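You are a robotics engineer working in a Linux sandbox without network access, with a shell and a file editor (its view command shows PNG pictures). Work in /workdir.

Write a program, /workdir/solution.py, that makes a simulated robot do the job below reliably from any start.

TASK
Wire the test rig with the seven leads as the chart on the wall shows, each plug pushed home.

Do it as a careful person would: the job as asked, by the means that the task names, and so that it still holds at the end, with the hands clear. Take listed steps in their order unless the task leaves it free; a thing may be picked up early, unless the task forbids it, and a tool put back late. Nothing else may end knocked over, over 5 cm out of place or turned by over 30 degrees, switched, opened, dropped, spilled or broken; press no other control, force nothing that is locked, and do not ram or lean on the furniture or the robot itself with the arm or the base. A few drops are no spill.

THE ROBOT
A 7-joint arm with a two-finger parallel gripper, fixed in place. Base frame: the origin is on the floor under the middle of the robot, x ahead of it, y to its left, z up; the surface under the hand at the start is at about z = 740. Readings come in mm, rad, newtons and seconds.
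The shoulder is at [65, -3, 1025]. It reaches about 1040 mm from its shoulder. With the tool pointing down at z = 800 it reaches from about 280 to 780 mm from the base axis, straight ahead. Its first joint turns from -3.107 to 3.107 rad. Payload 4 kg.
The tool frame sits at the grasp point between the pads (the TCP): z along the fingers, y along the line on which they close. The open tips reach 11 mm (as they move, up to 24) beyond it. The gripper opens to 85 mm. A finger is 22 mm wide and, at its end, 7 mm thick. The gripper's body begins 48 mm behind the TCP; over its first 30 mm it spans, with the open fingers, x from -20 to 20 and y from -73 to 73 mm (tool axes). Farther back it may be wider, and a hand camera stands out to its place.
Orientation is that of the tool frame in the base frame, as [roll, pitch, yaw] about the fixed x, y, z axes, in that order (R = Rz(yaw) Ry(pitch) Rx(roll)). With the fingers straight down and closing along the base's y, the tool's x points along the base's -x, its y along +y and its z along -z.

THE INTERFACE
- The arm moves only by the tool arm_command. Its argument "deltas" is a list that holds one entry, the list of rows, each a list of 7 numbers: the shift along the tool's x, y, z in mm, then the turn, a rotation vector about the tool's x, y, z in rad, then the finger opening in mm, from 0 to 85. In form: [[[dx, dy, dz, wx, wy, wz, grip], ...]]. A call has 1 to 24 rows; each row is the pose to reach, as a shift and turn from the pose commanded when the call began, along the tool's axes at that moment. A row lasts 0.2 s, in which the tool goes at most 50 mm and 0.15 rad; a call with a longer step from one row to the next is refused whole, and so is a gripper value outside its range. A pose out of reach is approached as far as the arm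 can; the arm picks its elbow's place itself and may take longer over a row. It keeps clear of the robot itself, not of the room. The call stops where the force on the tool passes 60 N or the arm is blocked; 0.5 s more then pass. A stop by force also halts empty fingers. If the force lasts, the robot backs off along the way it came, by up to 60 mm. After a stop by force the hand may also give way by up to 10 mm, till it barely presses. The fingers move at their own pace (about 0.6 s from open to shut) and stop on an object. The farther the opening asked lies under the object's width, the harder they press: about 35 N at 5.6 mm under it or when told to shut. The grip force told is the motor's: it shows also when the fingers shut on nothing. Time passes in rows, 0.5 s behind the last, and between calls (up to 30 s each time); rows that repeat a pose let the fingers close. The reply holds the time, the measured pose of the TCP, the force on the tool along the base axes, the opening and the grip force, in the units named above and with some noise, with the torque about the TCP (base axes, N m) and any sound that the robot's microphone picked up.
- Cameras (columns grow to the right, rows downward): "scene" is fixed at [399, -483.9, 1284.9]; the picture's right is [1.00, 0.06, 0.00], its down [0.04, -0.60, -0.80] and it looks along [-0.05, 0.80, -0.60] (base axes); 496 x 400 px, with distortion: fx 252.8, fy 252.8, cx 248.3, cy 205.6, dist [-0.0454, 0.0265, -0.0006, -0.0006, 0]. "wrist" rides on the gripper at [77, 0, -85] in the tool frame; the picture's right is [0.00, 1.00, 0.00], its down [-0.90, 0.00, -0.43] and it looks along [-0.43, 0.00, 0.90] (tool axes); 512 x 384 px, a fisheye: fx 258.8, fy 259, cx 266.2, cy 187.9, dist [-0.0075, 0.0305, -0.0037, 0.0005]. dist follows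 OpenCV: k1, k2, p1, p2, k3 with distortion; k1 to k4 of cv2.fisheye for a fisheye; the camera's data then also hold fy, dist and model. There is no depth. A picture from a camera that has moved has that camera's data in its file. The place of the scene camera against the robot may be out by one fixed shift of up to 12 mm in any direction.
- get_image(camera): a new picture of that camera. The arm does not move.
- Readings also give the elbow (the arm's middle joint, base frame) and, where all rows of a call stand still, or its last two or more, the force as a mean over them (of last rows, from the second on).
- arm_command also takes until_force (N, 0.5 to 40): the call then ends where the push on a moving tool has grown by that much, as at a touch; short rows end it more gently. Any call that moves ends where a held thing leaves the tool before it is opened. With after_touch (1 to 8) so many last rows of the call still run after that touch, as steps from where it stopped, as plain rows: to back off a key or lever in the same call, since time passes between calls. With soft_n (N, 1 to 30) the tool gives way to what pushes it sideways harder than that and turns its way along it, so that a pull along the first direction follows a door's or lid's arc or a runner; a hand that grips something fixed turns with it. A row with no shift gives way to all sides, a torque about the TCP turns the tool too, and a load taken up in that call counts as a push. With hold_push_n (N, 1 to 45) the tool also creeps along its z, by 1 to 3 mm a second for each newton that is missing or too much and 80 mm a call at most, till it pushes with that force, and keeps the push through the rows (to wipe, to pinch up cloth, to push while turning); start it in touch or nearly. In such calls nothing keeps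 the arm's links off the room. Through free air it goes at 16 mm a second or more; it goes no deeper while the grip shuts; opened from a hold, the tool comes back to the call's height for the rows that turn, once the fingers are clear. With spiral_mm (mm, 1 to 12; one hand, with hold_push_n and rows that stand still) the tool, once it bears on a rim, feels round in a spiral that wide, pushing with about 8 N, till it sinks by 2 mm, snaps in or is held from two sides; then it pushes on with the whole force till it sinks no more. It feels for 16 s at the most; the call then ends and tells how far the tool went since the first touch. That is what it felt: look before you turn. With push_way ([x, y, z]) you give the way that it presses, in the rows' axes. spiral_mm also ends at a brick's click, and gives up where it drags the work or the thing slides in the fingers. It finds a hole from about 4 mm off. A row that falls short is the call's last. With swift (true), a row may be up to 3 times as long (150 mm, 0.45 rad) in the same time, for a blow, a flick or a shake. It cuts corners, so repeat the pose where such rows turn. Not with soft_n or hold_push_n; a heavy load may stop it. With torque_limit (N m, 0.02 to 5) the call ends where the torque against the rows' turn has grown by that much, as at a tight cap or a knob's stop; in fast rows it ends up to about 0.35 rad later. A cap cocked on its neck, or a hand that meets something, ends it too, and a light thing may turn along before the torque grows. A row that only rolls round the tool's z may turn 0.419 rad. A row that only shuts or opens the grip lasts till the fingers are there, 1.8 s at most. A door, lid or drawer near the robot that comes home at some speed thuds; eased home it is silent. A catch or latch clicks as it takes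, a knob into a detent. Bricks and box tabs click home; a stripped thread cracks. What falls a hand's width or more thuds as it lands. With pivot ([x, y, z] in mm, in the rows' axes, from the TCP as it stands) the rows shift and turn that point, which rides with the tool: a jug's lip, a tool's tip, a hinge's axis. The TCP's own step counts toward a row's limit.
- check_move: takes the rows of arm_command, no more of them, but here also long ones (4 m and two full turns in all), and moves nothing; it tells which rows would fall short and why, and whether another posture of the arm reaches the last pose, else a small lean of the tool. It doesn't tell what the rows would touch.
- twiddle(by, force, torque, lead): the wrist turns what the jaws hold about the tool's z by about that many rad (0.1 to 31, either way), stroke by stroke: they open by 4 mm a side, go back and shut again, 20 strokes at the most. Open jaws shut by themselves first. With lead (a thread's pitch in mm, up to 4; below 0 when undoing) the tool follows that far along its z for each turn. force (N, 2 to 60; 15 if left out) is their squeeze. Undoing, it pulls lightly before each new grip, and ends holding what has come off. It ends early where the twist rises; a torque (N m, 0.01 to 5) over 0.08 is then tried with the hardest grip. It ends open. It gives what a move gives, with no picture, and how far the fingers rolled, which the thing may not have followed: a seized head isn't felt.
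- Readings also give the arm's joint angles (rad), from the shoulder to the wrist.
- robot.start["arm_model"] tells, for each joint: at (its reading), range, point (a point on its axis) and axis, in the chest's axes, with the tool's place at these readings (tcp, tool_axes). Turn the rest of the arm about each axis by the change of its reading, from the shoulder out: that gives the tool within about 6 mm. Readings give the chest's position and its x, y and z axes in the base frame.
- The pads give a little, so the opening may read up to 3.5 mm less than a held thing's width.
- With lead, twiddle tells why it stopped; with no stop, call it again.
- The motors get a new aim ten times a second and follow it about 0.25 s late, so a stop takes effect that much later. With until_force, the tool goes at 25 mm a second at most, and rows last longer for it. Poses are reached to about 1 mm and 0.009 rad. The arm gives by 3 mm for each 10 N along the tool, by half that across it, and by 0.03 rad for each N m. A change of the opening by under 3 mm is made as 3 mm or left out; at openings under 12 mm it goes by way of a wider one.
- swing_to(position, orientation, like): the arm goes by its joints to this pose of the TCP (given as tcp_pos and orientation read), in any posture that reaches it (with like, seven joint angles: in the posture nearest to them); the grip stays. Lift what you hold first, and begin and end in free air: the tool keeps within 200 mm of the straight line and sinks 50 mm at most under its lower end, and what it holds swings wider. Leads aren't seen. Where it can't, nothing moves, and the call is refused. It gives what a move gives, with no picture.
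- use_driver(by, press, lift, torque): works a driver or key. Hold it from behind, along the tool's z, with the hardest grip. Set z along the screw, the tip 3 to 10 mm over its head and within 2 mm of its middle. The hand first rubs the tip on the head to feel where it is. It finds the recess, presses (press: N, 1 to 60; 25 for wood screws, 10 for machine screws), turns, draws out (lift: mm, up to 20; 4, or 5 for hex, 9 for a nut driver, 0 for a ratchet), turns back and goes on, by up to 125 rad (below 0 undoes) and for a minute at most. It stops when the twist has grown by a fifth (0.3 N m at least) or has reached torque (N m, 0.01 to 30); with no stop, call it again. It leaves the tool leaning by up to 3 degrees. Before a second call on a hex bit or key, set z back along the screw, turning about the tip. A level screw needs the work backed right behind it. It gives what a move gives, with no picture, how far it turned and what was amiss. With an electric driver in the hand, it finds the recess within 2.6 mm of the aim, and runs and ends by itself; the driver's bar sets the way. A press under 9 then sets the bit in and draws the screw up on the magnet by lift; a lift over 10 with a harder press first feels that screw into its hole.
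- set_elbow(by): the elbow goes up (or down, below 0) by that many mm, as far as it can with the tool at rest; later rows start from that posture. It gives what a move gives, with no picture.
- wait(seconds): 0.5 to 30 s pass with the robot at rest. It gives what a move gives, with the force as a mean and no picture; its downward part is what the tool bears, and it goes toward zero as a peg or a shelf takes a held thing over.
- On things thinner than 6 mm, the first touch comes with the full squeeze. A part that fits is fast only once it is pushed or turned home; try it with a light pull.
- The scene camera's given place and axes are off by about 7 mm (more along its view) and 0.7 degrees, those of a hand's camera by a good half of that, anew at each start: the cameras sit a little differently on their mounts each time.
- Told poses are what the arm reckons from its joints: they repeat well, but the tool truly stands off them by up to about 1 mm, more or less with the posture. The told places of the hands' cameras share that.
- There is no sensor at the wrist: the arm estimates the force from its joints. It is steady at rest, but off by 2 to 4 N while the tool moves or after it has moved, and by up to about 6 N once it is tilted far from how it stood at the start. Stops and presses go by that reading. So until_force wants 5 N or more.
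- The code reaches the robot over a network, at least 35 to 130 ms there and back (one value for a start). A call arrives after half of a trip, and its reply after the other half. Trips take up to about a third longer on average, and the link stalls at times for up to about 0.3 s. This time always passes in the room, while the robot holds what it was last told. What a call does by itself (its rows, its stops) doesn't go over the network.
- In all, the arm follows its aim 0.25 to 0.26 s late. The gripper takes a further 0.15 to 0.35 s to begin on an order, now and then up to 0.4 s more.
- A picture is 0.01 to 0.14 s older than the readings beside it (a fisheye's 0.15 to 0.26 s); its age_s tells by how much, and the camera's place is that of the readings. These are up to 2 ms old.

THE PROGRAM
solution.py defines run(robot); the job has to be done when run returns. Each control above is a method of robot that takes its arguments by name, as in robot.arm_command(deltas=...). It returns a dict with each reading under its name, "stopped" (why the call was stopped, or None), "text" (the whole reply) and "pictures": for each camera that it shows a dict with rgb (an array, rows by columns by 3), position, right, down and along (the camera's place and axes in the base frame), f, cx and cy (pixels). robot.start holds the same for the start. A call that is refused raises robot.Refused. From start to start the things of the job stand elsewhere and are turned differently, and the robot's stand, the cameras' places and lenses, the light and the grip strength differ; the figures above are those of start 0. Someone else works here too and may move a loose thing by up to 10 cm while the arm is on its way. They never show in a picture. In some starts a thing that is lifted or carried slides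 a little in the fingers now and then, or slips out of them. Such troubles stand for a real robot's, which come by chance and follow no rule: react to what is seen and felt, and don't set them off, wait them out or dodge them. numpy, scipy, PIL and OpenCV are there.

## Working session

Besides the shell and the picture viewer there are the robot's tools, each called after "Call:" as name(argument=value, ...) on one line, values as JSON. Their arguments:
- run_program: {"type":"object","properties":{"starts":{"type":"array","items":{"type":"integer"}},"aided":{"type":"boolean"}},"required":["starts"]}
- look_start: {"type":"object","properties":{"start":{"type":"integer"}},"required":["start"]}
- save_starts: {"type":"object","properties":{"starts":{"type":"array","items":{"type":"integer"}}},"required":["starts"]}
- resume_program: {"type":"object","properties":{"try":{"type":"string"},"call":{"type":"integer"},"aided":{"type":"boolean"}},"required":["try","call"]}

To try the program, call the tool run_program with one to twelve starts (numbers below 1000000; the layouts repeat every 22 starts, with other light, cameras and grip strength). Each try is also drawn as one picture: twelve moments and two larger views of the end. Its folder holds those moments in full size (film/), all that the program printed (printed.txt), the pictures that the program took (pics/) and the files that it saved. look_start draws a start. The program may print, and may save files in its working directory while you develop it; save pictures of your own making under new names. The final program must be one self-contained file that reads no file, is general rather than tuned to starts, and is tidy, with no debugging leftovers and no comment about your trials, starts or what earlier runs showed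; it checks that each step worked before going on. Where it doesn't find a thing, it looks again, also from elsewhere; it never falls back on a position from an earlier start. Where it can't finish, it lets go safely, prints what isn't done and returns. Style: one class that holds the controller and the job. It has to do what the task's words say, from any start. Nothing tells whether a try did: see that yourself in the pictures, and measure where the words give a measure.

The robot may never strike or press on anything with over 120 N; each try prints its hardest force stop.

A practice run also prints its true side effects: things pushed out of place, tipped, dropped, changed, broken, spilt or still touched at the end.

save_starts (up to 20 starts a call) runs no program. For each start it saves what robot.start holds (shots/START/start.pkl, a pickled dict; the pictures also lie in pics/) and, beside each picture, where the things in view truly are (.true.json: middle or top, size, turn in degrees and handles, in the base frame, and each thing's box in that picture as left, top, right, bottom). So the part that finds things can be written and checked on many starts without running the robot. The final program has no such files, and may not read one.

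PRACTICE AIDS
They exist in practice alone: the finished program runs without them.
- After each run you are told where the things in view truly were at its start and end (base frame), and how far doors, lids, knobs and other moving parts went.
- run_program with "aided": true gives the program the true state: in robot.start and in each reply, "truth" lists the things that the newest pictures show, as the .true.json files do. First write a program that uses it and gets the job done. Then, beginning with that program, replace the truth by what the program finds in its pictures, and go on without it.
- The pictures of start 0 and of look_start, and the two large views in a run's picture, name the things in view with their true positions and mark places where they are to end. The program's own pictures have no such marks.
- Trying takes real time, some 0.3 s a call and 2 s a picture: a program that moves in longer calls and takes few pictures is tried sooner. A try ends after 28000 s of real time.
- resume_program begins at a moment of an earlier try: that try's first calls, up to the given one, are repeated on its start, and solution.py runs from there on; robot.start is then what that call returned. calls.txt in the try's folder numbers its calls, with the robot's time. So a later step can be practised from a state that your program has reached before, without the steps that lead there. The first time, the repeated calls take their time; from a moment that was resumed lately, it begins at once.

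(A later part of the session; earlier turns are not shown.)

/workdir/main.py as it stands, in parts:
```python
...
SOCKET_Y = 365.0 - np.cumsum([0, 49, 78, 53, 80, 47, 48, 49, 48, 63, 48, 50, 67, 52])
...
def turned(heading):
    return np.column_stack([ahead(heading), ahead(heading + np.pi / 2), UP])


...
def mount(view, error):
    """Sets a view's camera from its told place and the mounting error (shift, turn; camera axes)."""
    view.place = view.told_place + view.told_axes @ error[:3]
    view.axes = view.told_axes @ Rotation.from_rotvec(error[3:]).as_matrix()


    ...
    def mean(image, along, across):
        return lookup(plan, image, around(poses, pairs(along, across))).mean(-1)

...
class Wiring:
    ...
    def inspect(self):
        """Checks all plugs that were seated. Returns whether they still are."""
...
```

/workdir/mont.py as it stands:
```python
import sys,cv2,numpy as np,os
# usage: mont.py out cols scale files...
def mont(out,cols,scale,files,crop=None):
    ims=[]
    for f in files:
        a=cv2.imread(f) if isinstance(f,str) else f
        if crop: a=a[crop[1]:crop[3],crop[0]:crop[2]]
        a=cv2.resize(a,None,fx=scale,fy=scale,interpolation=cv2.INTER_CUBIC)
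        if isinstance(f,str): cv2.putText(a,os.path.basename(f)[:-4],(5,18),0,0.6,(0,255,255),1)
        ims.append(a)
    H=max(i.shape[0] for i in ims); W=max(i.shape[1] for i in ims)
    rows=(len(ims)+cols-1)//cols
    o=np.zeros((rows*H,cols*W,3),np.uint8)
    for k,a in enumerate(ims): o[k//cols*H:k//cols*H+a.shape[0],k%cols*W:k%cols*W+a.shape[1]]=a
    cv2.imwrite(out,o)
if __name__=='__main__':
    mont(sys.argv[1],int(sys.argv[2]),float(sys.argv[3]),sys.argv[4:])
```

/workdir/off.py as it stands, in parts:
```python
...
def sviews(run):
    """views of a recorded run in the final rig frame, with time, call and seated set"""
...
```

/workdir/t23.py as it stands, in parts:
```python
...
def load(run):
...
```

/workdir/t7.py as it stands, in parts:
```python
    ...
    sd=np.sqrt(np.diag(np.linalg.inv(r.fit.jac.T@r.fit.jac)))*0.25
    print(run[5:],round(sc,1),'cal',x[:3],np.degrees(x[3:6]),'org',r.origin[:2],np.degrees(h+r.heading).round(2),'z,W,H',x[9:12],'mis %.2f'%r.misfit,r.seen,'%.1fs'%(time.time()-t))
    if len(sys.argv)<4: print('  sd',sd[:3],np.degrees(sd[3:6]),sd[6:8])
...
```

```bash
cd /workdir; ls runs | tail -30; cat brief.py; cat pics.py; grep -n "" runs/016_start26/say.txt | awk -F: '{print $2":"$3$4}' | awk '$1>=155 && $1<=250' | cut -c1-130
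```

```text
008_start4
009_start1
009_start11
009_start12
009_start16
009_start17
009_start20
009_start7
009_start8
010_start2
011_start0
011_start12
011_start7
012_start7
013_start7
014_start10
014_start13
014_start3
014_start5
014_start6
014_start9
015_start3
016_start14
016_start15
016_start18
016_start19
016_start21
016_start23
016_start24
016_start26
import sys,re
args=sys.argv[1:]; t0,t1=0,1e9
if args[0][0].isdigit(): t0,t1=float(args.pop(0)),float(args.pop(0))
for run in args:
    print('#####',run); line=''; last=None; now=0
    def flush():
        global line,last
        if last: line+=last; last=None
    for l in open((__import__('glob').glob(run+'/say.txt')+[run+'/printed.txt'])[0]):
        l=l.rstrip(); t,_,r=l.partition(' '); r=r.strip()
        if t.isdigit(): now=int(t)
        if not t0<=now<=t1: continue
        if r.startswith('push'):
            m=re.search(r'push (\(.*?\)) (\S+) (\S+) \[\s*(\S+)\s+(\S+)\s+(\S+)\]',r)
            o='' if m[1] in('(0, 0)','(0, 0, 0)') else m[1].replace(' ','')
            if last and o!=lasto: flush()
            lasto=o; last=' %s%s@%d%s'%(o,m[3],float(m[4]),'!' if 'snap' in r else ''); continue
        flush()
        if r.startswith('survey'):
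            print(line); w=r.split(); low=[x for x in w[2:] if float(x[-4:-1])<1.15]; line=t+' sv'+w[1]+(' LOW '+' '.join(low) if low else '')
        elif r.startswith('pairs'):
            if ',' in r: line+=' '+r[6:9]+re.sub(r'.*\[(\d+), (\d+).*',r'[\1/\2]',r)
        elif r.startswith('=='): w=r.split(); line+=' S%s %s t%s'%(w[2],w[3][:3],w[5])
        elif r.startswith('plug '): 
            m=re.match(r'plug \[\s*(\S+)\s+(\S+)\s*\] (\S+) (.*)',r); g=eval(m[4]); line+=' (%d,%d,%s)'%(float(m[1]),float(m[2]),m[3])+((' b%d/%d/%.1f'%(g[0],g[2],g[3]) if len(g)==5 else ' T%d b%d/%d/%.1f'%(round(g[0]*57.3/5)*5,g[1],g[3],g[4])) if g else ' nogrip')
        elif r.startswith('gripped'): line+=' w'+r.split()[1]
        elif r.startswith('out'):
            if abs(float(r.split()[2]))>1.3: line+=' OUT%s:%s'%tuple(r.split()[1:])
        elif r.startswith('halted'): line+=' halt'+re.sub(r'\s+',',',re.search(r'\[\s*(.*?)\]',r)[1]).replace('.','')+(':touch' if 'as was asked' in r else ':'+r.split(']',1)[1][:70])
        elif r.startswith('tug'): line+=' '+re.sub(r'\s+',' ',r).replace('.','').replace('[ ','[')
        else: line+=' | '+(l if not t.isdigit() else r)[:90]
    flush(); print(line)
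# pics.py run t0 t1 [run t0 t1 ...]: montage of wrist pictures between robot times
from off import *
from mont import mont
ims=[]; a=sys.argv[1:]; scale=1.0; cols=4
if a[0][0]=='x': scale=float(a.pop(0)[1:]); cols=int(2000/(512*scale))
for run,t0,t1 in zip(a[::3],a[1::3],a[2::3]):
    t=0
    for i,(n,kw,r) in enumerate(records(glob.glob('runs/'+run)[0])):
        if isinstance(r,dict) and 'time' in r: t=r['time']
        if n=='get_image' and float(t0)<=t<=float(t1):
            im=r['pictures']['wrist']['rgb'][...,::-1].copy(); cv2.putText(im,'%s t%d c%d'%(run[-7:],t,i),(60,375),0,0.5,(0,255,255)); ims.append(im)
mont('v/a.png',cols,scale,ims); print(len(ims))
162 survey 3 red(-78,345,0,1.5) red(-75,391,0,1.5) yel(-71,249,-36,1.5) yel(-99,210,-32,1.5) blu(-118,20,-56,1.5) blu(-154,-13,-54
162 pairs red [1]:
162 pairs yellow [0]:
162 pairs blue [2]:
162 pairs green [0]:
162 pairs black [68, 200, 210]:
162 == socket 1 yellow tilt 20:
167 plug [-69.  249.4] -36 [0.61, 6.0, 0.0, 30.0, 0.01, -0.07]:
174 gripped 16.1 37.1 [11.2 -0.  33.7]:
181   push (0, 0, 0) 10.0 -1.0 [18.  2. -3.] 16.1 :
182   push (0, 0, 0) 14.0 -1.0 [24.  2. -2.] 16.1 :
186   push (6, 0, 0) 10.0 -1.1 [18.  3. -4.] 16.1 :
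188   push (6, 0, 0) 14.0 -1.1 [23.  3. -3.] 16.1 :
192   push (-6, 0, -3) 10.0 -0.9 [17.  2. -4.] 16.1 :
194   push (-6, 0, -3) 14.0 -0.9 [24.  3. -5.] 16.1 :
198   push (13, 0, 0) 10.0 -0.8 [19.  2. -5.] 16.1 :
200   push (13, 0, 0) 14.0 -0.8 [25.  2. -3.] 16.1 :
204   push (0, 0, -3) 10.0 -0.9 [16.  2. -5.] 16.1 :
206   push (0, 0, -3) 14.0 -0.8 [23.  2. -4.] 16.1 :
210   push (0, 0, 3) 10.0 -0.9 [18.  2. -4.] 16.1 :
211   push (0, 0, 3) 14.0 -0.9 [25.  3. -4.] 16.1 :
216   push (-11, 0, -5.5) 10.0 -1.1 [15.  2. -4.] 16.1 :
217   push (-11, 0, -5.5) 14.0 -1.0 [21.  1. -3.] 16.1 :
218   push (-11, 0, -5.5) 18.0 -1.1 [25.  2. -1.] 16.1 :
224   push (19, 0, 0) 10.0 -0.3 [20.  3. -4.] 16.1 :
225   push (19, 0, 0) 14.0 -0.2 [26.  3. -2.] 16.1 :
230   push (0, 3, 0) 10.0 -0.9 [17.  1. -5.] 16.1 :
231   push (0, 3, 0) 14.0 -0.9 [23.  2. -3.] 16.1 :
235   push (0, -3, 0) 10.0 5.9 [ 8.  0. -0.] 16.1 :
236   push (0, -3, 0) 14.0 7.3 [11.  0. -0.] 16.1 :
238   push (0, -3, 0) 18.0 10.2 [14. -1.  2.] 16.1 :
239   push (0, -3, 0) 22.0 11.8 [15. -0.  1.] 16.1 heard: snap
240   push (0, -3, 0) 26.0 11.8 [22.  2. -2.] 16.1 heard: snap
244 out 1 -1.1:
247 survey 1 yel(-90,204,-45,1.5):
247 pairs yellow [2]:
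247 == socket 4 yellow tilt 20:
250 plug [-88.5 204.4] -45 [0.61, 10.0, 2.25, 30.0, 0.08, 0.07]:
```

```bash
cd /workdir; python3 pics.py x1.3 016_start26 165 246; cat truth.py | head -40; head -5 runs/016_start26/say.txt; ls runs/016_start26 | head; cat off.py
```

```text
3
import pickle,sys,numpy as np
np.set_printoptions(linewidth=200,suppress=True,precision=1)
log=pickle.load(open('runs/'+sys.argv[1]+'/log.pkl','rb')); t=0
for i,(n,kw,r) in enumerate(log):
    if isinstance(r,str): continue
    t=r.get('time',t)
    if 'tcp_pos' in r: tcp=r['tcp_pos']
    if n=='get_image' and float(sys.argv[2])<=t<=float(sys.argv[3]):
        o,F=np.array(r['state']['origin']),np.array(r['state']['frame']); h=np.degrees(np.arctan2(F[1,0],F[0,0]))
        print(i,t,'tcp',(tcp-o)@F,*[('%s %s'%((x['centre']-o)@F,{k:(round(v+90-h) if k.startswith('turn') else v) for k,v in x.items() if k not in('name','centre','box')})) for x in r['truth'] if sys.argv[4] in x['name'] and 'plug' in x['name']])
61 rig [ 2.3 -4.1 -8.5] [2 3 5 5 5 5 1 5 5 5 6 5 3 3] 0.35
90 survey 3 red(-76,391,0,1.5) red(-77,345,0,1.5) red(-106,155,20,1.5) red(-104,100,27,1.5) yel(-99,209,-36,1.5) yel(-72,249,-36,1.5) blu(-130,25,-26,1.5) blu(-153,-16,-29,1.5) gre(-59,-190,-9,1.4) gre(-68,-238,-14,1.4) bla(-66,-110,11,1.5) bla(-75,-65,9,1.5) bla(-157,-297,-9,1.5) bla(-164,-345,-9,1.4)
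90 pairs red [15, 174, 218]
90 pairs yellow [0]
90 pairs blue [0]
calls.txt
close.pkl
film
film.png
log.pkl
pics
printed.txt
say.txt
solution.py
import sys,glob,pickle,cv2,time; sys.path.insert(0,'/workdir')
import main
from main import *
def records(run):
    log=pickle.load(open(run+'/log.pkl','rb'))
    files={c:sorted(glob.glob(f'{run}/pics/*_{c}.png'),key=lambda f:int(f.split('/')[-1].split('_')[0])) for c in('wrist','scene')}
    for n,kw,r in log:
        if isinstance(r,dict):
            for c,p in (r.get('pictures') or {}).items():
                f=files[c].pop(0); p['rgb']=cv2.imread(f)[...,::-1].copy(); p['file']=f
    return log
def views(run,origin=None,heading=None,err=None):
    log=records(run); w=Wiring(SimpleNamespace(start=log[0][2])); out=[]
    if origin is not None: w.origin,w.frame=origin,turned(heading)
    if err is not None: w.mount_error=err
    for n,kw,r in log:
        if n=='get_image' or n=='start':
            if 'wrist' in r['pictures']:
                v=w.view_of(r['pictures']['wrist']); v.file=r['pictures']['wrist']['file']; out.append(v)
        elif isinstance(r,dict) and 'tcp_pos' in r: w.reading=r
    return out

def sviews(run):
    """views of a recorded run in the final rig frame, with time, call and seated set"""
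    log=records(run); st=[r['state'] for n,kw,r in log if isinstance(r,dict) and 'state' in r][-1]
    w=Wiring(SimpleNamespace(start=log[0][2])); out=[]
    w.origin,w.frame,w.mount_error=np.array(st['origin']),np.array(st['frame']),np.array(st['mount_error'])
    for i,(n,kw,r) in enumerate(log):
        if n=='get_image':
            w.seated=set(r['state']['seated']); v=w.view_of(r['pictures']['wrist']); v.call=i; v.t=w.reading['time']; v.seated=r['state']['seated']; v.sockets=np.array(st['sockets']); out.append(v)
        elif isinstance(r,dict) and 'tcp_pos' in r: w.reading=r
    return out
```

View /workdir/v/a.png

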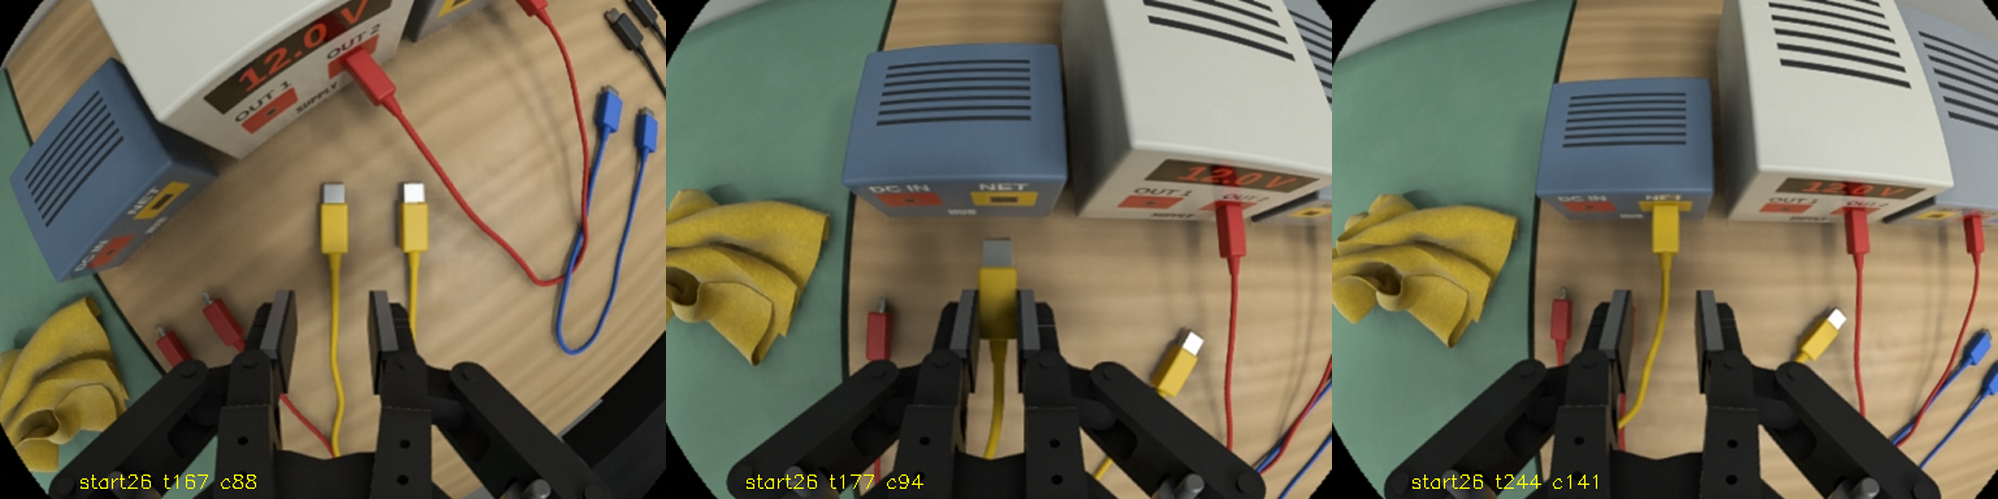

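```bash
cd /workdir; cat src/b_rig.py; cat > t32.py <<'EOF'
import pickle,sys,glob,numpy as np
np.set_printoptions(linewidth=200,suppress=True,precision=1)
from main import SOCKET_Y
for run in sorted(glob.glob('runs/014*')+glob.glob('runs/016*')):
    log=pickle.load(open(run+'/log.pkl','rb'))
    st=[r['state'] for n,kw,r in log if isinstance(r,dict) and 'state' in r][-1]
    o,F,S=np.array(st['origin']),np.array(st['frame']),np.array(st['sockets'])
    err=np.full((14,3),np.nan)
    for n,kw,r in log:
        if isinstance(r,dict) and 'truth' in r:
            for x in r['truth']:
                if 'plug' in x['name']:
                    c=(np.array(x['centre'])-o)@F
                    k=abs(S[:,1]-c[1]).argmin()
                    if abs(c[2]-780)<4 and c[0]>-22 and k in r['state']['seated']: err[k]=c-S[k]
    print(run[-8:],'o',o.round(), np.degrees(np.arctan2(F[1,0],F[0,0])).round(), np.array(st['mount_error'][:3]),np.degrees(st['mount_error'][3:])); print('   dy',err[:,1]); print('   dz',err[:,2]); print('   S-Y',S[:,1]-SOCKET_Y)
EOF
python3 t32.py
```

```text
# ---------------------------------------------------------------- finding the rig

def search_rig(view):
    """Looks for the row of coloured plates. Returns its heading, its middle and how well it fits."""
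    a, b, _ = np.moveaxis(chroma(view.rgb), -1, 0)
    layers = {"red": ramp(a, 0.32, 0.52), "yellow": ramp(b, 0.45, 0.65) * ramp(a, -0.15, 0.05),
              "blue": ramp(b, -0.08, -0.28) * ramp(a, 0.05, -0.15), "green": ramp(a, -0.08, -0.28) * ramp(b, 0.1, 0.3)}
    cell = 5.0
    span = steps(-1000, 1000, cell)
    points = grid(SOCKET_Z * UP, ahead(0), ahead(np.pi / 2), span, span)
    plan = sample(view, np.stack(list(layers.values()), -1), points)
    plan = cv2.GaussianBlur(plan, (0, 0), 1.2)
    best = (0.0, np.zeros(3), 0.0)
    for heading in rad(np.arange(-180, 180, 1.0)):
        places = grid(SOCKET_Z * UP, ahead(heading), ahead(heading + np.pi / 2), steps(400, 850, cell), steps(-850, 850, cell))
        cells = ((places - span[0]) / cell).astype(np.float32)
        row = cv2.remap(plan, cells[..., 1], cells[..., 0], cv2.INTER_LINEAR)
        spots = np.sqrt(np.maximum(row - np.maximum(np.roll(row, 5, 1), np.roll(row, -5, 1)), 0) + 0.02) - np.sqrt(0.02)
        score = sum(np.roll(spots[..., list(layers).index(colour)], -round(y / cell), 1)
                    for colour, y in zip(SOCKET_COLOURS, SOCKET_Y) if colour in layers)
        if score.max() > best[2]:
            best = (heading, places.reshape(-1, 3)[score.argmax()], score.max())
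    return best


def find_plate(view, centre, colour, reach):
    """Pixels of the four corners of the plate that is within `reach` of `centre`, or None."""
    sight = centre - view.place
    if sight[0] < 0.4 * np.linalg.norm(sight) or np.linalg.norm(sight) > 400:
        return None
    if not in_sight(view, centre + PLATE_CORNERS[None] * [0, *PLATE + 2 * reach]).all():
        return None
    cell = 0.5
    across, up = (steps(-half - reach - 6, half + reach + 6, cell) for half in PLATE / 2)
    rgb = sample(view, view.rgb.astype(np.float32), grid(centre, ahead(np.pi / 2), UP, across, up))
    strength = tint(rgb, colour)
    size = np.round(PLATE / cell).astype(int)
    contrast = ndimage.uniform_filter(strength, size) - ndimage.uniform_filter(strength, size + 8)
    contrast[(abs(across) > reach)[:, None] | (abs(up) > reach)] = -1
    middle = np.unravel_index(contrast.argmax(), contrast.shape)
    if contrast.max() < 0.03:
        return None
    smooth = cv2.GaussianBlur(rgb, (0, 0), 1.0)
    edges = []
    for axis, places in enumerate((across, up)):
        band = np.arange(-size[1 - axis] // 2 + 6, size[1 - axis] // 2 - 5) + middle[1 - axis]
        slope = np.linalg.norm(np.gradient(smooth.take(band, 1 - axis).mean(1 - axis), axis=0), axis=1)
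        for side in (-1, 1):
            first = middle[axis] + side * size[axis] // 2 - 5
            peak = first + slope[first:first + 11].argmax()
            before, at, after = slope[peak - 1:peak + 2]
            edges.append(places[peak] + cell * np.clip((after - before) / (4 * at - 2 * before - 2 * after + 1e-9), -1, 1))
    if abs(np.diff(edges)[::2] - PLATE).max() > 3:
        return None
    return project(view, centre + np.array([[0, y, z] for y in edges[:2] for z in edges[2:]]))


def fit_rig(views):
    """Fits the sockets and the camera's mounting error to the plates in the views.

    Returns the mounting error, the rig's origin and heading, the sockets in that frame,
    how often each was seen and the typical misfit in pixels.
    """
    count = len(SOCKET_Y)
    spread = np.r_[[5.0] * 3, [0.01] * 3, 50, 50, 0.1, 0.3, 1, 1, [0.5] * count, [1.0] * count]

    def sockets_of(x):
        return np.column_stack([x[12:12 + count], SOCKET_Y + x[12 + count:], np.full(count, SOCKET_Z + x[9])])

    def placed(x, points):
        return points @ turned(x[8]).T + [x[6], x[7], 0]

    def misfits(x):
        outlines = placed(x, sockets_of(x)[:, None] + PLATE_CORNERS * [0, *PLATE + x[10:12]])
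        errors = []
        for view, found in zip(views, plates):
            mount(view, x[:6])
            errors += [(project(view, outlines[list(found)]) - list(found.values())).ravel()] if found else []
        return np.concatenate([*errors, 0.5 * x / spread])

    x = np.zeros(len(spread))
    for reach in (14, 6, 3):
        plates = []
        for view in views:
            mount(view, x[:6])
            found = {k: find_plate(view, centre, SOCKET_COLOURS[k], reach) for k, centre in enumerate(placed(x, sockets_of(x)))}
            plates.append({k: pixels for k, pixels in found.items() if pixels is not None})
        fit = least_squares(misfits, x, x_scale=spread, loss="soft_l1", f_scale=0.4, max_nfev=20)
        x = fit.x
    return SimpleNamespace(mount_error=x[:6], origin=np.array([x[6], x[7], 0]), heading=x[8], sockets=sockets_of(x),
                           seen=np.array([sum(k in found for found in plates) for k in range(count)]),
                           misfit=np.median(abs(fit.fun)))


_start10 o [528. 440.   0.] 45.0 [-1.3  3.5 -7.6] [ 0.2 -0.   0.3]
   dy [-0.7 -0.  -0.6  0.1  0.2 -0.1 -0.1 -0.8 -0.3 -0.3 -0.4  nan  0.2  nan]
   dz [-0. -0. -0. -0. -0. -0. -0. -0. -0. -0. -0. nan -0. nan]
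   S-Y [ 0.4 -0.1 -0.1 -0.1 -0.1 -0.1 -0.3  0.   0.1  0.2  0.2  0.1 -0.1 -0.1]
_start13 o [ 585. -112.    0.] 0.0 [ 0.3 -1.   5. ] [-0.2  0.2  0. ]
   dy [-1.1 -0.8 -0.8 -0.9  0.1 -1.   0.1 -1.   nan  0.  -0.9  nan  nan  nan]
   dz [-0. -0. -0. -0. -0. -0. -0. -0. nan -0. -0. nan nan nan]
   S-Y [ 0.1 -0.2 -0.1 -0.1 -0.   0.  -0.   0.   0.  -0.  -0.  -0.   0.2  0.2]
4_start3 o [564. 405.   0.] 45.0 [ 2.2  1.7 -3.9] [-0.5  0.2 -0.1]
   dy [-0.1 -0.2  0.  -0.7  0.3  0.6 -0.  -6.3  nan  0.2 -0.6  nan  nan  nan]
   dz [-0. -0. -0. -0. -0. -0. -0.  3. nan -0. -1. nan nan nan]
   S-Y [ 0.6  0.2  0.2  0.1  0.  -0.  -0.1 -0.1 -0.2 -0.2 -0.1 -0.2 -0.  -0. ]
4_start5 o [493. 475.   0.] 45.0 [-4.2  1.5  0.8] [-0.3 -0.1  0.3]
   dy [-1.3 -0.5  0.4 -0.3  0.4 -0.7 -0.8 -0.5 -0.7 -0.6 -0.8  nan  nan  nan]
   dz [-0. -0. -0. -0. -0. -0. -0. -0. -0. -0. -0. nan nan nan]
   S-Y [ 0.4 -0.2 -0.2 -0.2 -0.1 -0.  -0.  -0.1 -0.  -0.   0.   0.1  0.2  0.2]
4_start6 o [564. 335.   0.] 45.0 [ 1.8  0.4 -8.6] [ 0.6  0.3 -0.2]
   dy [-0.9 -1.1 -0.8 -0.8  0.  -0.3 -0.3 -0.9  nan -0.2 -0.3  nan  nan  nan]
   dz [-0. -0. -0. -0. -0. -0. -0. -0. nan -0. -0. nan nan nan]
   S-Y [ 0.4  0.1  0.1  0.  -0.  -0.1 -0.1 -0.1 -0.1 -0.1 -0.  -0.  -0.   0. ]
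4_start9 o [635. -12.   0.] 0.0 [-0.8  3.5 -1.5] [-0.1  0.1 -0.2]
   dy [-1.5 -1.  -1.  -0.9  0.  -0.9 -0.9 -0.8  nan -0.8 -0.8  nan  nan  nan]
   dz [0.1 0.1 0.1 0.1 0.1 0.1 0.1 0.1 nan 0.1 0.1 nan nan nan]
   S-Y [ 0.6  0.1  0.1  0.   0.1  0.  -0.  -0.1 -0.  -0.  -0.1 -0.2 -0.3 -0.3]
_start14 o [495. 404.   0.] 45.0 [ 2.1 -1.6  4.2] [-0.1  0.3  0.5]
   dy [0.2 0.1 1.  0.3 1.2 0.9 0.2 1.2 nan 0.5 0.5 nan nan nan]
   dz [ 0.  0.  0.  0.  0.  0.  0.  0. nan -1.  0. nan nan nan]
   S-Y [ 0.6  0.2  0.2  0.2  0.1  0.  -0.  -0.1 -0.1 -0.2 -0.2 -0.2 -0.2 -0.2]
_start15 o [ 586. -114.    0.] -0.0 [ 1.4 -2.2  3.4] [-0.   0.6 -0.2]
   dy [0.4 0.6 0.6 0.7 0.8 0.7 0.5 0.6 nan 0.5 0.5 nan nan nan]
   dz [ 0.  0.  0. -1.  0.  0.  0.  0. nan  0.  0. nan nan nan]
   S-Y [ 0.2 -0.1 -0.  -0.1 -0.2 -0.2  0.  -0.1 -0.   0.1  0.   0.   0.1  0.2]
_start18 o [565. 334.   0.] 45.0 [-0.8  0.8  4. ] [-0. -0.  0.]
   dy [ 0.2  0.8  0.3  0.3  0.3  0.6  0.7  0.1  0.   0.7  0.6 -0.5  0.2  nan]
   dz [-0.1 -0.1 -0.1 -0.1 -0.1 -0.1 -0.1 -0.1 -0.1 -0.1 -0.1 -1.1 -0.1  nan]
   S-Y [ 0.3 -0.1 -0.1 -0.1 -0.1 -0.  -0.2 -0.1 -0.1 -0.   0.1  0.2  0.1  0.2]
_start19 o [529. 439.   0.] 45.0 [ 0.7  2.5 -2.6] [ 0.2 -0.4 -0.1]
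   dy [ 0.2  0.7  0.2  0.9  0.3  0.6  0.6 -0.   nan  0.4  0.3  nan  nan  nan]
   dz [-0. -0. -0. -0. -0. -0. -0. -0. nan -0. -0. nan nan nan]
   S-Y [ 0.2 -0.2 -0.2 -0.2 -0.1 -0.1 -0.2 -0.1  0.   0.2  0.2  0.2  0.2  0.1]
_start21 o [423. 475.   0.] 45.0 [ 3.2 -0.1  1. ] [-0.3 -0.3  0.3]
   dy [0.  0.4 0.7 0.6 0.6 0.2 0.1 0.9 nan 0.1 0.2 nan nan nan]
   dz [ 0.  0.  0.  0.  0.  0.  0.  0. nan  0.  1. nan nan nan]
   S-Y [ 0.  -0.1 -0.2 -0.1 -0.  -0.  -0.   0.1 -0.1  0.1  0.   0.   0.1  0.2]
_start23 o [565. 405.   0.] 45.0 [ 3.  -1.6 -5.9] [-0.1 -0.1 -0.2]
   dy [ 0.2  0.2  0.4 -0.3  0.5  0.9  0.3  0.5  nan  0.4  0.3  nan  nan  nan]
   dz [ 0.1  0.1  0.1 -0.9  0.1  0.1 -0.9  0.1  nan  0.1  0.1  nan  nan  nan]
   S-Y [ 0.7  0.1  0.2  0.1  0.1  0.  -0.1 -0.1 -0.1 -0.  -0.1 -0.2 -0.2 -0.2]
_start24 o [585. -63.   0.] -0.0 [-0.2  2.4  5.2] [0.  0.4 0.3]
   dy [-0.1  0.4  0.3  0.3  0.1  0.1 -0.4 -0.1  nan -0.3 -0.2  nan  nan  nan]
   dz [-0.1 -0.1 -0.1 -0.1 -0.1 -0.1 -0.1 -0.1  nan -0.1 -0.1  nan  nan  nan]
   S-Y [ 0.  -0.4 -0.3 -0.3 -0.2 -0.1  0.4  0.1 -0.   0.2  0.2  0.1  0.1  0.2]
_start26 o [583.  38.   0.] 0.0 [ 2.3 -4.1 -8.5] [-0.6  1.1 -0.1]
   dy [-1.4 -1.2 -1.1 -0.9 -0.6 -0.6 -0.9  0.   nan -0.1 -0.2  nan  nan  nan]
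   dz [0.1 0.1 1.1 0.1 0.1 0.1 0.1 0.1 nan 0.1 0.1 nan nan nan]
   S-Y [ 0.8  0.6  0.5  0.3  0.  -0.   0.3 -0.7 -0.7 -0.5 -0.4 -0.2  0.  -0. ]
```

```bash
cd /workdir; python3 build.py; cat > t33.py <<'EOF'
# refit rig with different priors, compare with truth
from off import *
import main, inspect
np.set_printoptions(linewidth=200,suppress=True,precision=2)
src=inspect.getsource(main.fit_rig)
def variant(a,b):
    ns=dict(vars(main)); s=src
    for x,y in zip(a,b):
        assert x in s; s=s.replace(x,y)
    exec(s,ns); return ns['fit_rig']
V={'old':main.fit_rig,'tight':variant(['[1.0] * count'],['[0.25] * count']),'tight+it':variant(['[1.0] * count','max_nfev=20','(14, 6, 3)'],['[0.25] * count','max_nfev=60','(14, 6, 3, 3)'])}
for run in sorted(glob.glob('runs/014*')+glob.glob('runs/016*'))[int(sys.argv[1])::2]:
    log=pickle.load(open(run+'/log.pkl','rb'))
    st=[r['state'] for n,kw,r in log if isinstance(r,dict) and 'state' in r][-1]
    o,F,S=np.array(st['origin']),np.array(st['frame']),np.array(st['sockets'])
    T=np.full((14,3),np.nan)
    for n,kw,r in log:
        if isinstance(r,dict) and 'truth' in r:
            for x in r['truth']:
                if 'plug' in x['name']:
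                    c=(np.array(x['centre'])-o)@F
                    k=abs(S[:,1]-c[1]).argmin()
                    if abs(c[2]-780)<2 and c[0]>-22 and k in r['state']['seated']: T[k]=c
    vs=sviews(run)[1:13]
    for name,f in V.items():
        for v in vs: mount(v,np.zeros(6))
        rig=f(vs); P=rig.origin+rig.sockets@turned(rig.heading).T
        d=(T-P)[:,1]
        print(run[-7:],name.ljust(8),'mis %.2f'%rig.misfit,'dy mean %.2f max %.2f'%(np.nanmean(d),np.nanmax(abs(d))),rig.mount_error[:3].round(1),np.degrees(rig.mount_error[3:]).round(2),rig.seen if name=='old' else '')
EOF
python3 t33.py 0 > v/o0.txt & python3 t33.py 1 > v/o1.txt; wait; cat v/o0.txt v/o1.txt
```

```text
start10 old      mis 0.14 dy mean -0.28 max 0.90 [-1.5  3.5 -7.6] [0.18 0.01 0.33] [2 4 5 6 5 6 3 5 5 4 6 5 4 3]
start10 tight    mis 0.15 dy mean -0.29 max 0.90 [-1.5  3.5 -7.5] [0.17 0.   0.33] 
start10 tight+it mis 0.15 dy mean -0.31 max 0.93 [-1.5  3.4 -7.6] [0.17 0.   0.33] 
_start3 old      mis 0.18 dy mean -0.14 max 1.28 [ 2.3  1.7 -3.9] [-0.46  0.16 -0.14] [3 4 5 5 4 5 3 5 5 4 6 5 3 3]
_start3 tight    mis 0.21 dy mean -0.16 max 1.32 [ 2.3  1.8 -3.9] [-0.44  0.15 -0.14] 
_start3 tight+it mis 0.20 dy mean -0.15 max 1.31 [ 2.2  1.7 -3.9] [-0.45  0.16 -0.14] 
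_start6 old      mis 0.15 dy mean -0.56 max 1.07 [ 1.8  0.4 -8.6] [ 0.62  0.27 -0.18] [3 4 5 6 5 6 3 5 5 5 6 5 4 3]
_start6 tight    mis 0.15 dy mean -0.54 max 1.04 [ 1.8  0.4 -8.6] [ 0.62  0.27 -0.18] 
_start6 tight+it mis 0.15 dy mean -0.54 max 1.03 [ 1.8  0.4 -8.6] [ 0.62  0.27 -0.18] 
start14 old      mis 0.15 dy mean 0.53 max 1.14 [ 2.  -1.7  4.2] [-0.09  0.3   0.46] [2 4 5 5 6 4 3 5 3 5 5 5 3 3]
start14 tight    mis 0.15 dy mean 0.56 max 1.17 [ 2.  -1.7  4.2] [-0.09  0.3   0.46] 
start14 tight+it mis 0.16 dy mean 0.60 max 1.18 [ 2.  -1.7  4.2] [-0.08  0.3   0.46] 
start18 old      mis 0.15 dy mean 0.34 max 0.84 [-0.9  0.8  4. ] [0.01 0.   0.04] [2 4 5 5 6 5 4 5 4 5 6 5 4 3]
start18 tight    mis 0.16 dy mean 0.39 max 0.83 [-0.8  0.8  4. ] [-0.   -0.    0.04] 
start18 tight+it mis 0.16 dy mean 0.36 max 0.81 [-0.8  0.8  4. ] [-0.   -0.02  0.04] 
start21 old      mis 0.13 dy mean 0.39 max 0.94 [ 3.  -0.   0.9] [-0.29 -0.25  0.27] [1 3 5 6 6 5 3 5 2 3 5 5 3 3]
start21 tight    mis 0.14 dy mean 0.39 max 0.97 [ 3.1 -0.1  0.9] [-0.3  -0.26  0.28] 
start21 tight+it mis 0.14 dy mean 0.38 max 0.96 [ 3.  -0.1  0.9] [-0.29 -0.25  0.27] 
start24 old      mis 0.18 dy mean 0.02 max 0.42 [-0.3  2.4  5.2] [0.04 0.45 0.25] [1 3 5 6 5 5 4 5 5 5 6 5 4 3]
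start24 tight    mis 0.20 dy mean 0.04 max 0.30 [-0.3  2.4  5.2] [0.04 0.46 0.25] 
start24 tight+it mis 0.20 dy mean 0.01 max 0.30 [-0.3  2.4  5.2] [0.04 0.45 0.26] 
start13 old      mis 0.12 dy mean -0.59 max 0.97 [ 0.4 -1.   5. ] [-0.23  0.21  0.  ] [2 3 5 5 5 5 3 5 2 5 5 5 3 3]
start13 tight    mis 0.12 dy mean -0.60 max 0.95 [ 0.4 -1.   5. ] [-0.23  0.21  0.  ] 
start13 tight+it mis 0.11 dy mean -0.62 max 0.99 [ 0.4 -1.1  5. ] [-0.26  0.21  0.  ] 
_start5 old      mis 0.15 dy mean -0.53 max 1.29 [-4.3  1.4  0.9] [-0.27 -0.12  0.26] [2 3 5 6 3 6 3 5 4 5 4 5 4 3]
_start5 tight    mis 0.16 dy mean -0.52 max 1.08 [-4.3  1.4  0.9] [-0.27 -0.13  0.26] 
_start5 tight+it mis 0.16 dy mean -0.52 max 1.08 [-4.3  1.4  0.9] [-0.27 -0.13  0.26] 
_start9 old      mis 0.13 dy mean -0.86 max 1.48 [-0.8  3.5 -1.5] [-0.08  0.11 -0.25] [3 4 5 6 5 5 3 5 6 5 6 5 4 3]
_start9 tight    mis 0.14 dy mean -0.83 max 1.32 [-0.8  3.5 -1.5] [-0.08  0.11 -0.25] 
_start9 tight+it mis 0.14 dy mean -0.83 max 1.31 [-0.8  3.5 -1.5] [-0.08  0.11 -0.25] 
start15 old      mis 0.15 dy mean 0.60 max 0.76 [ 1.4 -2.2  3.4] [-0.02  0.58 -0.25] [2 4 5 6 7 5 1 5 4 5 6 5 4 3]
start15 tight    mis 0.16 dy mean 0.59 max 0.72 [ 1.4 -2.2  3.4] [-0.02  0.58 -0.25] 
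start15 tight+it mis 0.16 dy mean 0.68 max 0.83 [ 1.5 -2.1  3.4] [ 0.01  0.57 -0.26] 
start19 old      mis 0.18 dy mean 0.41 max 0.94 [ 0.7  2.5 -2.6] [ 0.2  -0.36 -0.08] [2 4 5 6 5 6 3 5 5 5 6 5 4 3]
start19 tight    mis 0.18 dy mean 0.41 max 0.90 [ 0.7  2.5 -2.6] [ 0.19 -0.36 -0.09] 
start19 tight+it mis 0.18 dy mean 0.38 max 0.89 [ 0.6  2.5 -2.5] [ 0.22 -0.35 -0.08] 
start23 old      mis 0.17 dy mean 0.34 max 0.92 [ 3.  -1.6 -5.9] [-0.08 -0.15 -0.18] [3 4 5 6 4 5 2 5 4 4 6 5 4 3]
start23 tight    mis 0.17 dy mean 0.36 max 0.93 [ 3.  -1.6 -5.9] [-0.08 -0.15 -0.17] 
start23 tight+it mis 0.17 dy mean 0.37 max 0.93 [ 3.  -1.6 -5.9] [-0.08 -0.15 -0.17] 
start26 old      mis 0.34 dy mean -0.55 max 1.43 [ 2.2 -4.1 -8.5] [-0.6   1.07 -0.09] [2 3 5 5 5 5 1 5 5 5 6 5 3 3]
start26 tight    mis 0.37 dy mean -0.63 max 1.22 [ 2.2 -4.2 -8.5] [-0.61  1.09 -0.09] 
start26 tight+it mis 0.36 dy mean -0.58 max 1.05 [ 2.1 -4.2 -8.5] [-0.63  1.11 -0.08] 
```

```bash
cd /workdir; cat > t34.py <<'EOF'
from off import *
import main, inspect
np.set_printoptions(linewidth=200,suppress=True,precision=2)
src=inspect.getsource(main.fit_rig)
def variant(a,b):
    ns=dict(vars(main)); s=src
    for x,y in zip(a,b):
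        assert x in s,x; s=s.replace(x,y)
    exec(s,ns); return ns['fit_rig']
f=variant(['[1.0] * count]','x[12 + count:]','mount(view, x[:6])\n            errors','misfit=np.median'],
 ['[0.3] * count, 0.01,0.01, 3,3, 0.01]','x[12 + count:12+2*count]','mount(view, x[:6]); view.focal=view.f0*(1+x[-5:-3]); view.centre=view.c0+x[-3:-1]; view.dist=[view.d0[0]+x[-1],*view.d0[1:]]\n            errors','extra=x[-5:],res=fit.fun,plates=plates,misfit=np.median'])
for run in sys.argv[1:]:
    vs=sviews('runs/'+run)[1:13]
    for v in vs: mount(v,np.zeros(6)); v.f0=v.focal.copy(); v.c0=v.centre.copy(); v.d0=list(v.dist)
    rig=f(vs); print(run,vs[0].f0,vs[0].c0,'mis %.2f'%rig.misfit,rig.extra*[100,100,1,1,100],rig.mount_error[:3],np.degrees(rig.mount_error[3:]), rig.origin,(rig.sockets[:,1]-SOCKET_Y))
    i=0
    for v,p in zip(vs,rig.plates):
        n=8*len(p); r=rig.res[i:i+n].reshape(-1,2); i+=n
        if n: print('   ',v.place.round(),len(p),r.mean(0),r.std(0))
EOF
python3 t34.py 016_start26 016_start24 014_start3
```

```text
016_start26 [258.8 259. ] [266.2 187.9] mis 0.35 [-0.84 -0.34 -6.18 -1.9   0.42] [ 1.86 -4.65 -6.6 ] [-0.17 -0.28 -0.34] [-0.08  0.32  0.  ] [ 0.79  0.59  0.56  0.26  0.13  0.11 -0.25 -0.48 -0.51 -0.3  -0.24 -0.16  0.05 -0.01]
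    [-158.  296. 1090.] 3 [-0.05 -0.9 ] [0.16 0.24]
    [-108.  239.  971.] 4 [ 0.09 -0.75] [0.27 0.39]
    [-110.  353.  972.] 3 [ 0.89 -0.03] [0.41 0.74]
    [-159.  106. 1091.] 6 [ 0.38 -0.38] [0.28 0.33]
    [-109.   50.  972.] 5 [-0.26  0.38] [0.31 0.42]
    [-110.  163.  971.] 6 [0.27 1.92] [0.44 0.84]
    [-157.  -95. 1090.] 6 [0.14 0.31] [0.26 0.28]
    [-109. -151.  972.] 5 [-0.01 -0.37] [0.2  0.28]
    [-110.  -36.  971.] 6 [-1.18  0.11] [0.42 0.16]
    [-158. -284. 1091.] 5 [-0.09  0.28] [0.15 0.13]
    [-109. -340.  971.] 4 [-0.08  0.91] [0.24 0.36]
    [-110. -228.  972.] 6 [-0.16 -0.83] [0.22 0.24]
016_start24 [258.8 259. ] [266.2 187.9] mis 0.19 [-0.3  -0.37 -2.31  0.72  0.21] [-0.51  2.22  5.6 ] [-0.19 -0.03  0.18] [0.06 0.13 0.  ] [ 0.   -0.32 -0.28 -0.29 -0.1  -0.06  0.03  0.06  0.04  0.19  0.14  0.11  0.09  0.14]
    [-158.  294. 1079.] 4 [-0.01 -0.07] [0.34 0.41]
    [-107.  234.  959.] 5 [ 0.16 -0.03] [0.3  0.64]
    [-107.  352.  959.] 4 [-0.14  0.12] [0.34 0.59]
    [-158.  103. 1079.] 5 [-0.42  0.07] [0.18 0.14]
    [-106.   45.  959.] 5 [-0.36  0.15] [0.55 0.44]
    [-107.  163.  959.] 6 [-0.01  0.56] [0.48 0.63]
    [-158.  -97. 1079.] 6 [0.5  0.08] [0.25 0.19]
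    [-107. -156.  959.] 7 [0.25 0.28] [0.36 0.54]
    [-106.  -37.  959.] 7 [ 0.06 -0.31] [0.45 0.33]
    [-157. -286. 1080.] 6 [ 0.01 -0.11] [0.23 0.16]
    [-106. -346.  959.] 4 [-0.37 -0.16] [0.22 0.1 ]
    [-106. -226.  959.] 6 [-0.04  0.02] [0.24 0.12]
014_start3 [258.8 259. ] [266.2 187.9] mis 0.19 [-0.41 -0.2  -2.1  -0.34 -0.03] [ 2.05  1.52 -2.81] [-0.39 -0.3  -0.22] [-0.03  0.13  0.  ] [ 0.46  0.13  0.19  0.11  0.06  0.   -0.07 -0.06 -0.07 -0.18 -0.13 -0.18 -0.02 -0.02]
    [-156.  291. 1087.] 4 [0.16 0.24] [0.23 0.3 ]
    [-106.  232.  967.] 5 [ 0.22 -0.24] [0.44 0.54]
    [-108.  350.  967.] 3 [0.07 0.34] [0.39 0.61]
    [-157.  101. 1088.] 4 [-0.01 -0.05] [0.29 0.28]
    [-106.   41.  967.] 6 [-0.27 -0.08] [0.42 0.46]
    [-108.  161.  967.] 6 [0.08 0.02] [0.48 0.63]
    [-157.  -99. 1088.] 6 [ 0.08 -0.04] [0.31 0.51]
    [-106. -158.  967.] 5 [-0.1  -0.02] [0.21 0.12]
    [-108.  -39.  968.] 7 [0.2  0.11] [0.53 0.36]
    [-156. -290. 1087.] 5 [-0.08  0.01] [0.15 0.2 ]
    [-106. -348.  967.] 4 [0.16 0.49] [0.15 0.09]
    [-108. -229.  967.] 6 [-0.31 -0.11] [0.15 0.16]
```

```bash
cd /workdir; cat > t35.py <<'EOF'
import pickle,sys,numpy as np
np.set_printoptions(linewidth=200,suppress=True,precision=2)
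log=pickle.load(open('runs/'+sys.argv[1]+'/log.pkl','rb')); c=0
for i,(n,kw,r) in enumerate(log):
    if isinstance(r,str): continue
    if n=='get_image':
        p=r['pictures']['wrist']; c+=1
        R=np.column_stack([p['right'],p['down'],p['along']])
        from scipy.spatial.transform import Rotation
        T=Rotation.from_euler('xyz',last['orientation']).as_matrix()
        print(i,last['time'],r.get('time'),p.get('age_s'),np.array(last['joint angles']),'cam in tool',(np.array(p['position'])-last['tcp_pos'])@T, np.degrees(Rotation.from_matrix(T.T@R).as_euler('xyz')))
        if c>13: break
    elif 'tcp_pos' in r: last=r
print(log[i][2]['text'][:600])
EOF
python3 t35.py 016_start26;python3 t35.py 016_start24
```

```text
2 7.6 None 0.199 [ 0.07 -0.15  0.02  2.26  0.    0.6   0.  ] cam in tool [ 77.12  -0.36 -84.69] [-25.54  -0.05  90.06]
4 12.3 None 0.212 [ 0.65  0.34 -0.48  1.78  0.58  0.97 -1.41] cam in tool [ 76.59  -0.45 -84.72] [-25.53  -0.01  90.05]
6 15.5 None 0.208 [ 1.11  0.49  0.61  2.27  1.22 -0.22 -1.41] cam in tool [ 77.19  -0.12 -84.37] [-25.45  -0.02  90.06]
8 18.4 None 0.184 [ 1.17  0.79  0.14  1.48  0.53  0.94 -1.88] cam in tool [ 76.63  -0.43 -84.61] [-25.5   -0.02  90.01]
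10 21.2 None 0.198 [ 0.67 -0.02  0.07  2.18  0.31  0.7  -0.81] cam in tool [ 76.92  -0.42 -84.41] [-25.55  -0.04  90.03]
12 23.6 None 0.182 [-0.38  0.41 -0.49  2.44  0.2  -0.14  0.25] cam in tool [ 77.09  -0.32 -84.46] [-25.51   0.    90.09]
14 27.0 None 0.207 [ 1.67  0.95  1.34  2.07 -0.85  0.62 -0.42] cam in tool [ 76.87  -0.2  -84.59] [-25.52  -0.09  90.01]
17 36.8 None 0.212 [-0.18 -0.1   0.08  2.26 -0.13  0.66  0.35] cam in tool [ 77.05  -0.2  -84.62] [-25.51  -0.05  90.04]
19 39.8 None 0.192 [-0.95  0.48 -0.36  2.23 -0.97  0.38  2.03] cam in tool [ 77.16  -0.15 -84.57] [-25.46  -0.1   90.09]
21 43.1 None 0.187 [-0.48  0.75 -1.19  2.37 -1.52 -1.1   0.81] cam in tool [ 76.77  -0.11 -84.59] [-25.58  -0.1   90.04]
24 55.6 None 0.189 [-0.87  0.14 -0.01  2.01 -0.37  0.79  1.09] cam in tool [ 77.09  -0.25 -84.64] [-25.53  -0.09  90.04]
26 57.8 None 0.211 [-1.2   0.68 -0.31  1.77 -0.51  0.71  1.84] cam in tool [ 77.22  -0.29 -84.5 ] [-25.44   0.    90.04]
28 60.7 None 0.187 [-1.02  0.55 -0.84  2.37 -1.22 -0.48  1.19] cam in tool [ 76.83  -0.62 -84.61] [-25.53  -0.01  90.05]
31 74.8 None 0.208 [ 0.16 -0.11  0.    2.27  0.08  0.64 -0.22] cam in tool [ 76.73  -0.3  -84.79] [-25.54   0.02  90.12]
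taken
2 8.2 None 0.217 [-0.11 -0.16  0.04  2.26 -0.02  0.61  0.06] cam in tool [ 77.22  -0.39 -84.57] [-25.49  -0.02  90.09]
4 12.2 None 0.224 [ 0.28  0.18 -0.6   2.    0.51  0.83 -1.18] cam in tool [ 77.08  -0.09 -84.05] [-25.64  -0.11  90.03]
6 15.1 None 0.202 [ 0.65  0.41  0.42  2.39  1.05 -0.3  -0.91] cam in tool [ 77.19  -0.14 -84.61] [-25.46  -0.09  90.06]
8 17.9 None 0.206 [ 1.37  0.71  0.64  1.82  0.19  0.61 -1.52] cam in tool [ 77.18  -0.17 -84.29] [-25.64  -0.07  90.  ]
10 20.4 None 0.212 [ 1.09 -0.17  0.81  2.27  0.34  0.67 -0.5 ] cam in tool [ 77.42  -0.07 -84.37] [-25.57  -0.01  90.03]
12 23.1 None 0.22 [ 2.05 -0.55  2.28  2.38  0.71  0.03  0.15] cam in tool [ 77.24  -0.1  -84.49] [-25.48  -0.12  90.07]
14 29.3 None 0.219 [ 2.85 -1.01  1.72  2.27  1.57  1.5  -2.44] cam in tool [ 77.15  -0.19 -84.45] [-25.54   0.01  90.05]
17 38.5 None 0.204 [-0.52  0.03  0.12  2.14 -0.32  0.72  0.86] cam in tool [ 77.15   0.18 -84.51] [-25.55  -0.06  90.07]
19 40.7 None 0.213 [-1.16  0.61 -0.43  1.97 -0.55  0.53  1.77] cam in tool [ 77.21   0.05 -84.45] [-25.55  -0.07  90.12]
21 43.5 None 0.217 [-0.73  0.56 -0.89  2.4  -1.33 -0.67  1.  ] cam in tool [ 76.98  -0.3  -84.41] [-25.61  -0.    90.07]
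24 61.0 None 0.204 [-1.01  0.34 -0.01  1.74 -0.37  0.91  1.21] cam in tool [ 77.02  -0.35 -84.45] [-25.6   -0.02  90.08]
26 63.0 None 0.206 [-1.2   0.84 -0.21  1.4  -0.46  0.96  1.82] cam in tool [ 77.03   0.18 -84.49] [-25.47  -0.05  90.07]
28 65.8 None 0.23 [-0.94  0.5  -0.35  2.19 -1.09 -0.09  1.29] cam in tool [ 77.35  -0.14 -84.6 ] [-25.57  -0.05  90.1 ]
30 69.1 None 0.212 [-0.04 -0.09  0.24  2.25 -0.12  0.65  0.35] cam in tool [ 77.3    0.16 -84.66] [-25.51  -0.04  90.14]
taken
```

```bash
cd /workdir; python3 brief.py 370 620 runs/016_start21; python3 brief.py 440 720 runs/016_start26 runs/016_start14;  python3 brief.py runs/016_start23 | grep -n "tug\|miss\|halt"; python3 pics.py x0.95 016_start21 385 425 016_start21 520 545
```

```text
##### runs/016_start21
 8.5@23!
390 sv2 bla[27/75] S7 bla t20 | not there
417 sv7 LOW bla(-163,-156,-132,0.9) bla[50/107] S7 bla tNone
423 sv1 bla[42/83] S7 bla t20 (-88,-82,40) T35 b6/35/0.1 w21.2 8.1@22! OUT7:-1.5
451 sv1 S13 bla t20 (-46,-365,-12) T35 b6/35/0.1 w21.2 8.5@15!
477 sv1 S11 bla t20 (-31,-319,0) T35 b10/35/0.0 w20.8 8.8@27!
505 sv1 S12 gre t20 (-136,-214,21) T35 b6/21/0.2 w12.0 13.7@17! OUT12:1.6
530 sv1 S8 gre t20 (-158,-162,21) T15 b14/26/1.1 | missed 0.0
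548 sv1 S8 gre t20 (-136,-171,63) T35 b14/17/0.5 w12.0 13.2@25! | All seven leads are plugged in.
##### runs/016_start26

442 sv2 bla[76/162] S7 bla t20 (-70,-66,35) T35 b6/35/0.0 w21.1 9.4@20! OUT7:-1.4
475 sv2 S8 gre t20 (-58,-185,-2) T35 b14/26/0.6 w12.0 13.2@14! OUT8:-1.5 halt-129,-163,907: stopped in row 4: the force on the tool passed its limit at 92 N (the | Setback: the way up was barred OUT10:inf OUT7:3.0 halt-24,-38,806:touch | pressed 7 -0.5 OUT4:1.5
542 sv1 bla[94/201] S12 gre t20 (-72,-258,-50) T35 b6/26/0.0 w12.0 14.7@26!
586 sv1 bla[78/201] S10 bla t20 (-82,-210,-16) T35 b6/35/0.0 w20.8 9.2@22!
622 sv2 S6 blu t20 (-117,20,-56) T35 b6/32/0.1 w18.0 6.7@23! | Setback: it found no way there; nothing moved OUT5:1.4 | Setback: it found no way there; nothing moved
693 sv1 S9 blu t20 (-142,-65,-66) T15 b14/32/1.9 tug [-145 -67] pinch [-159 -34 -65 5] goal [-165 -37] | pinched 3.1
##### runs/016_start14

447 sv1 S8 gre t20 (-57,-194,-37) T15 b14/26/2.9 w12.2 10.9@28 (6,0,0)12.1@29 (-6,0,-3)1.9@25 (13,0,0)1.1@24 (0,0,-3)1.5@24 (0,0,3)1.7@22 (-11,0,-5.5)2.8@23 (19,0,0)1.1@21 (0,3,0)1.8@23 (0,-3,0)1.9@24 halt-85,-174,773:touch
554 sv1 OUT10:inf OUT7:1.4
577 sv1 bla[46/146] S10 bla t20 (-154,-256,-61) T35 b6/35/0.0 w20.8 8.9@26!
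611 sv1 S8 gre t20 (-73,-183,-36) T15 b10/26/2.5 w12.2 12.6@17!
637 sv1 S12 gre t20 (-75,-242,-31) T35 b6/26/0.0 w12.2 12.8@21!
662 sv1 S13 bla t20 (-95,-357,-8) T35 b6/35/0.0 w20.8 8.1@17!
688 sv1 S11 bla t20 (-41,-291,18) T35 b6/30/3.0 tug [-42 -291] pinch [-111 -313 18 5] goal [-97 -221] | pinched 3.5
716 sv1 S11 bla t20 (-121,-188,61) T35 b6/35/0.0
11:344 sv2 S12 gre t20 (-40,-226,13) T35 b6/21/0.7 halt-68,-231,787:touch | missed 20.9 tug [-41 -226] pinch [-180 -263 9 5] goal [-96 -216] halt-179,-263,769:touch
14:431 sv1 LOW bla(-70,-110,9,1.1) S10 bla t20 (-71,-111,10) T15 b6/35/3.4 tug [-71 -111] pinch [-142 -127 11 5] goal [-96 -171] | pinched 4.1
16
```

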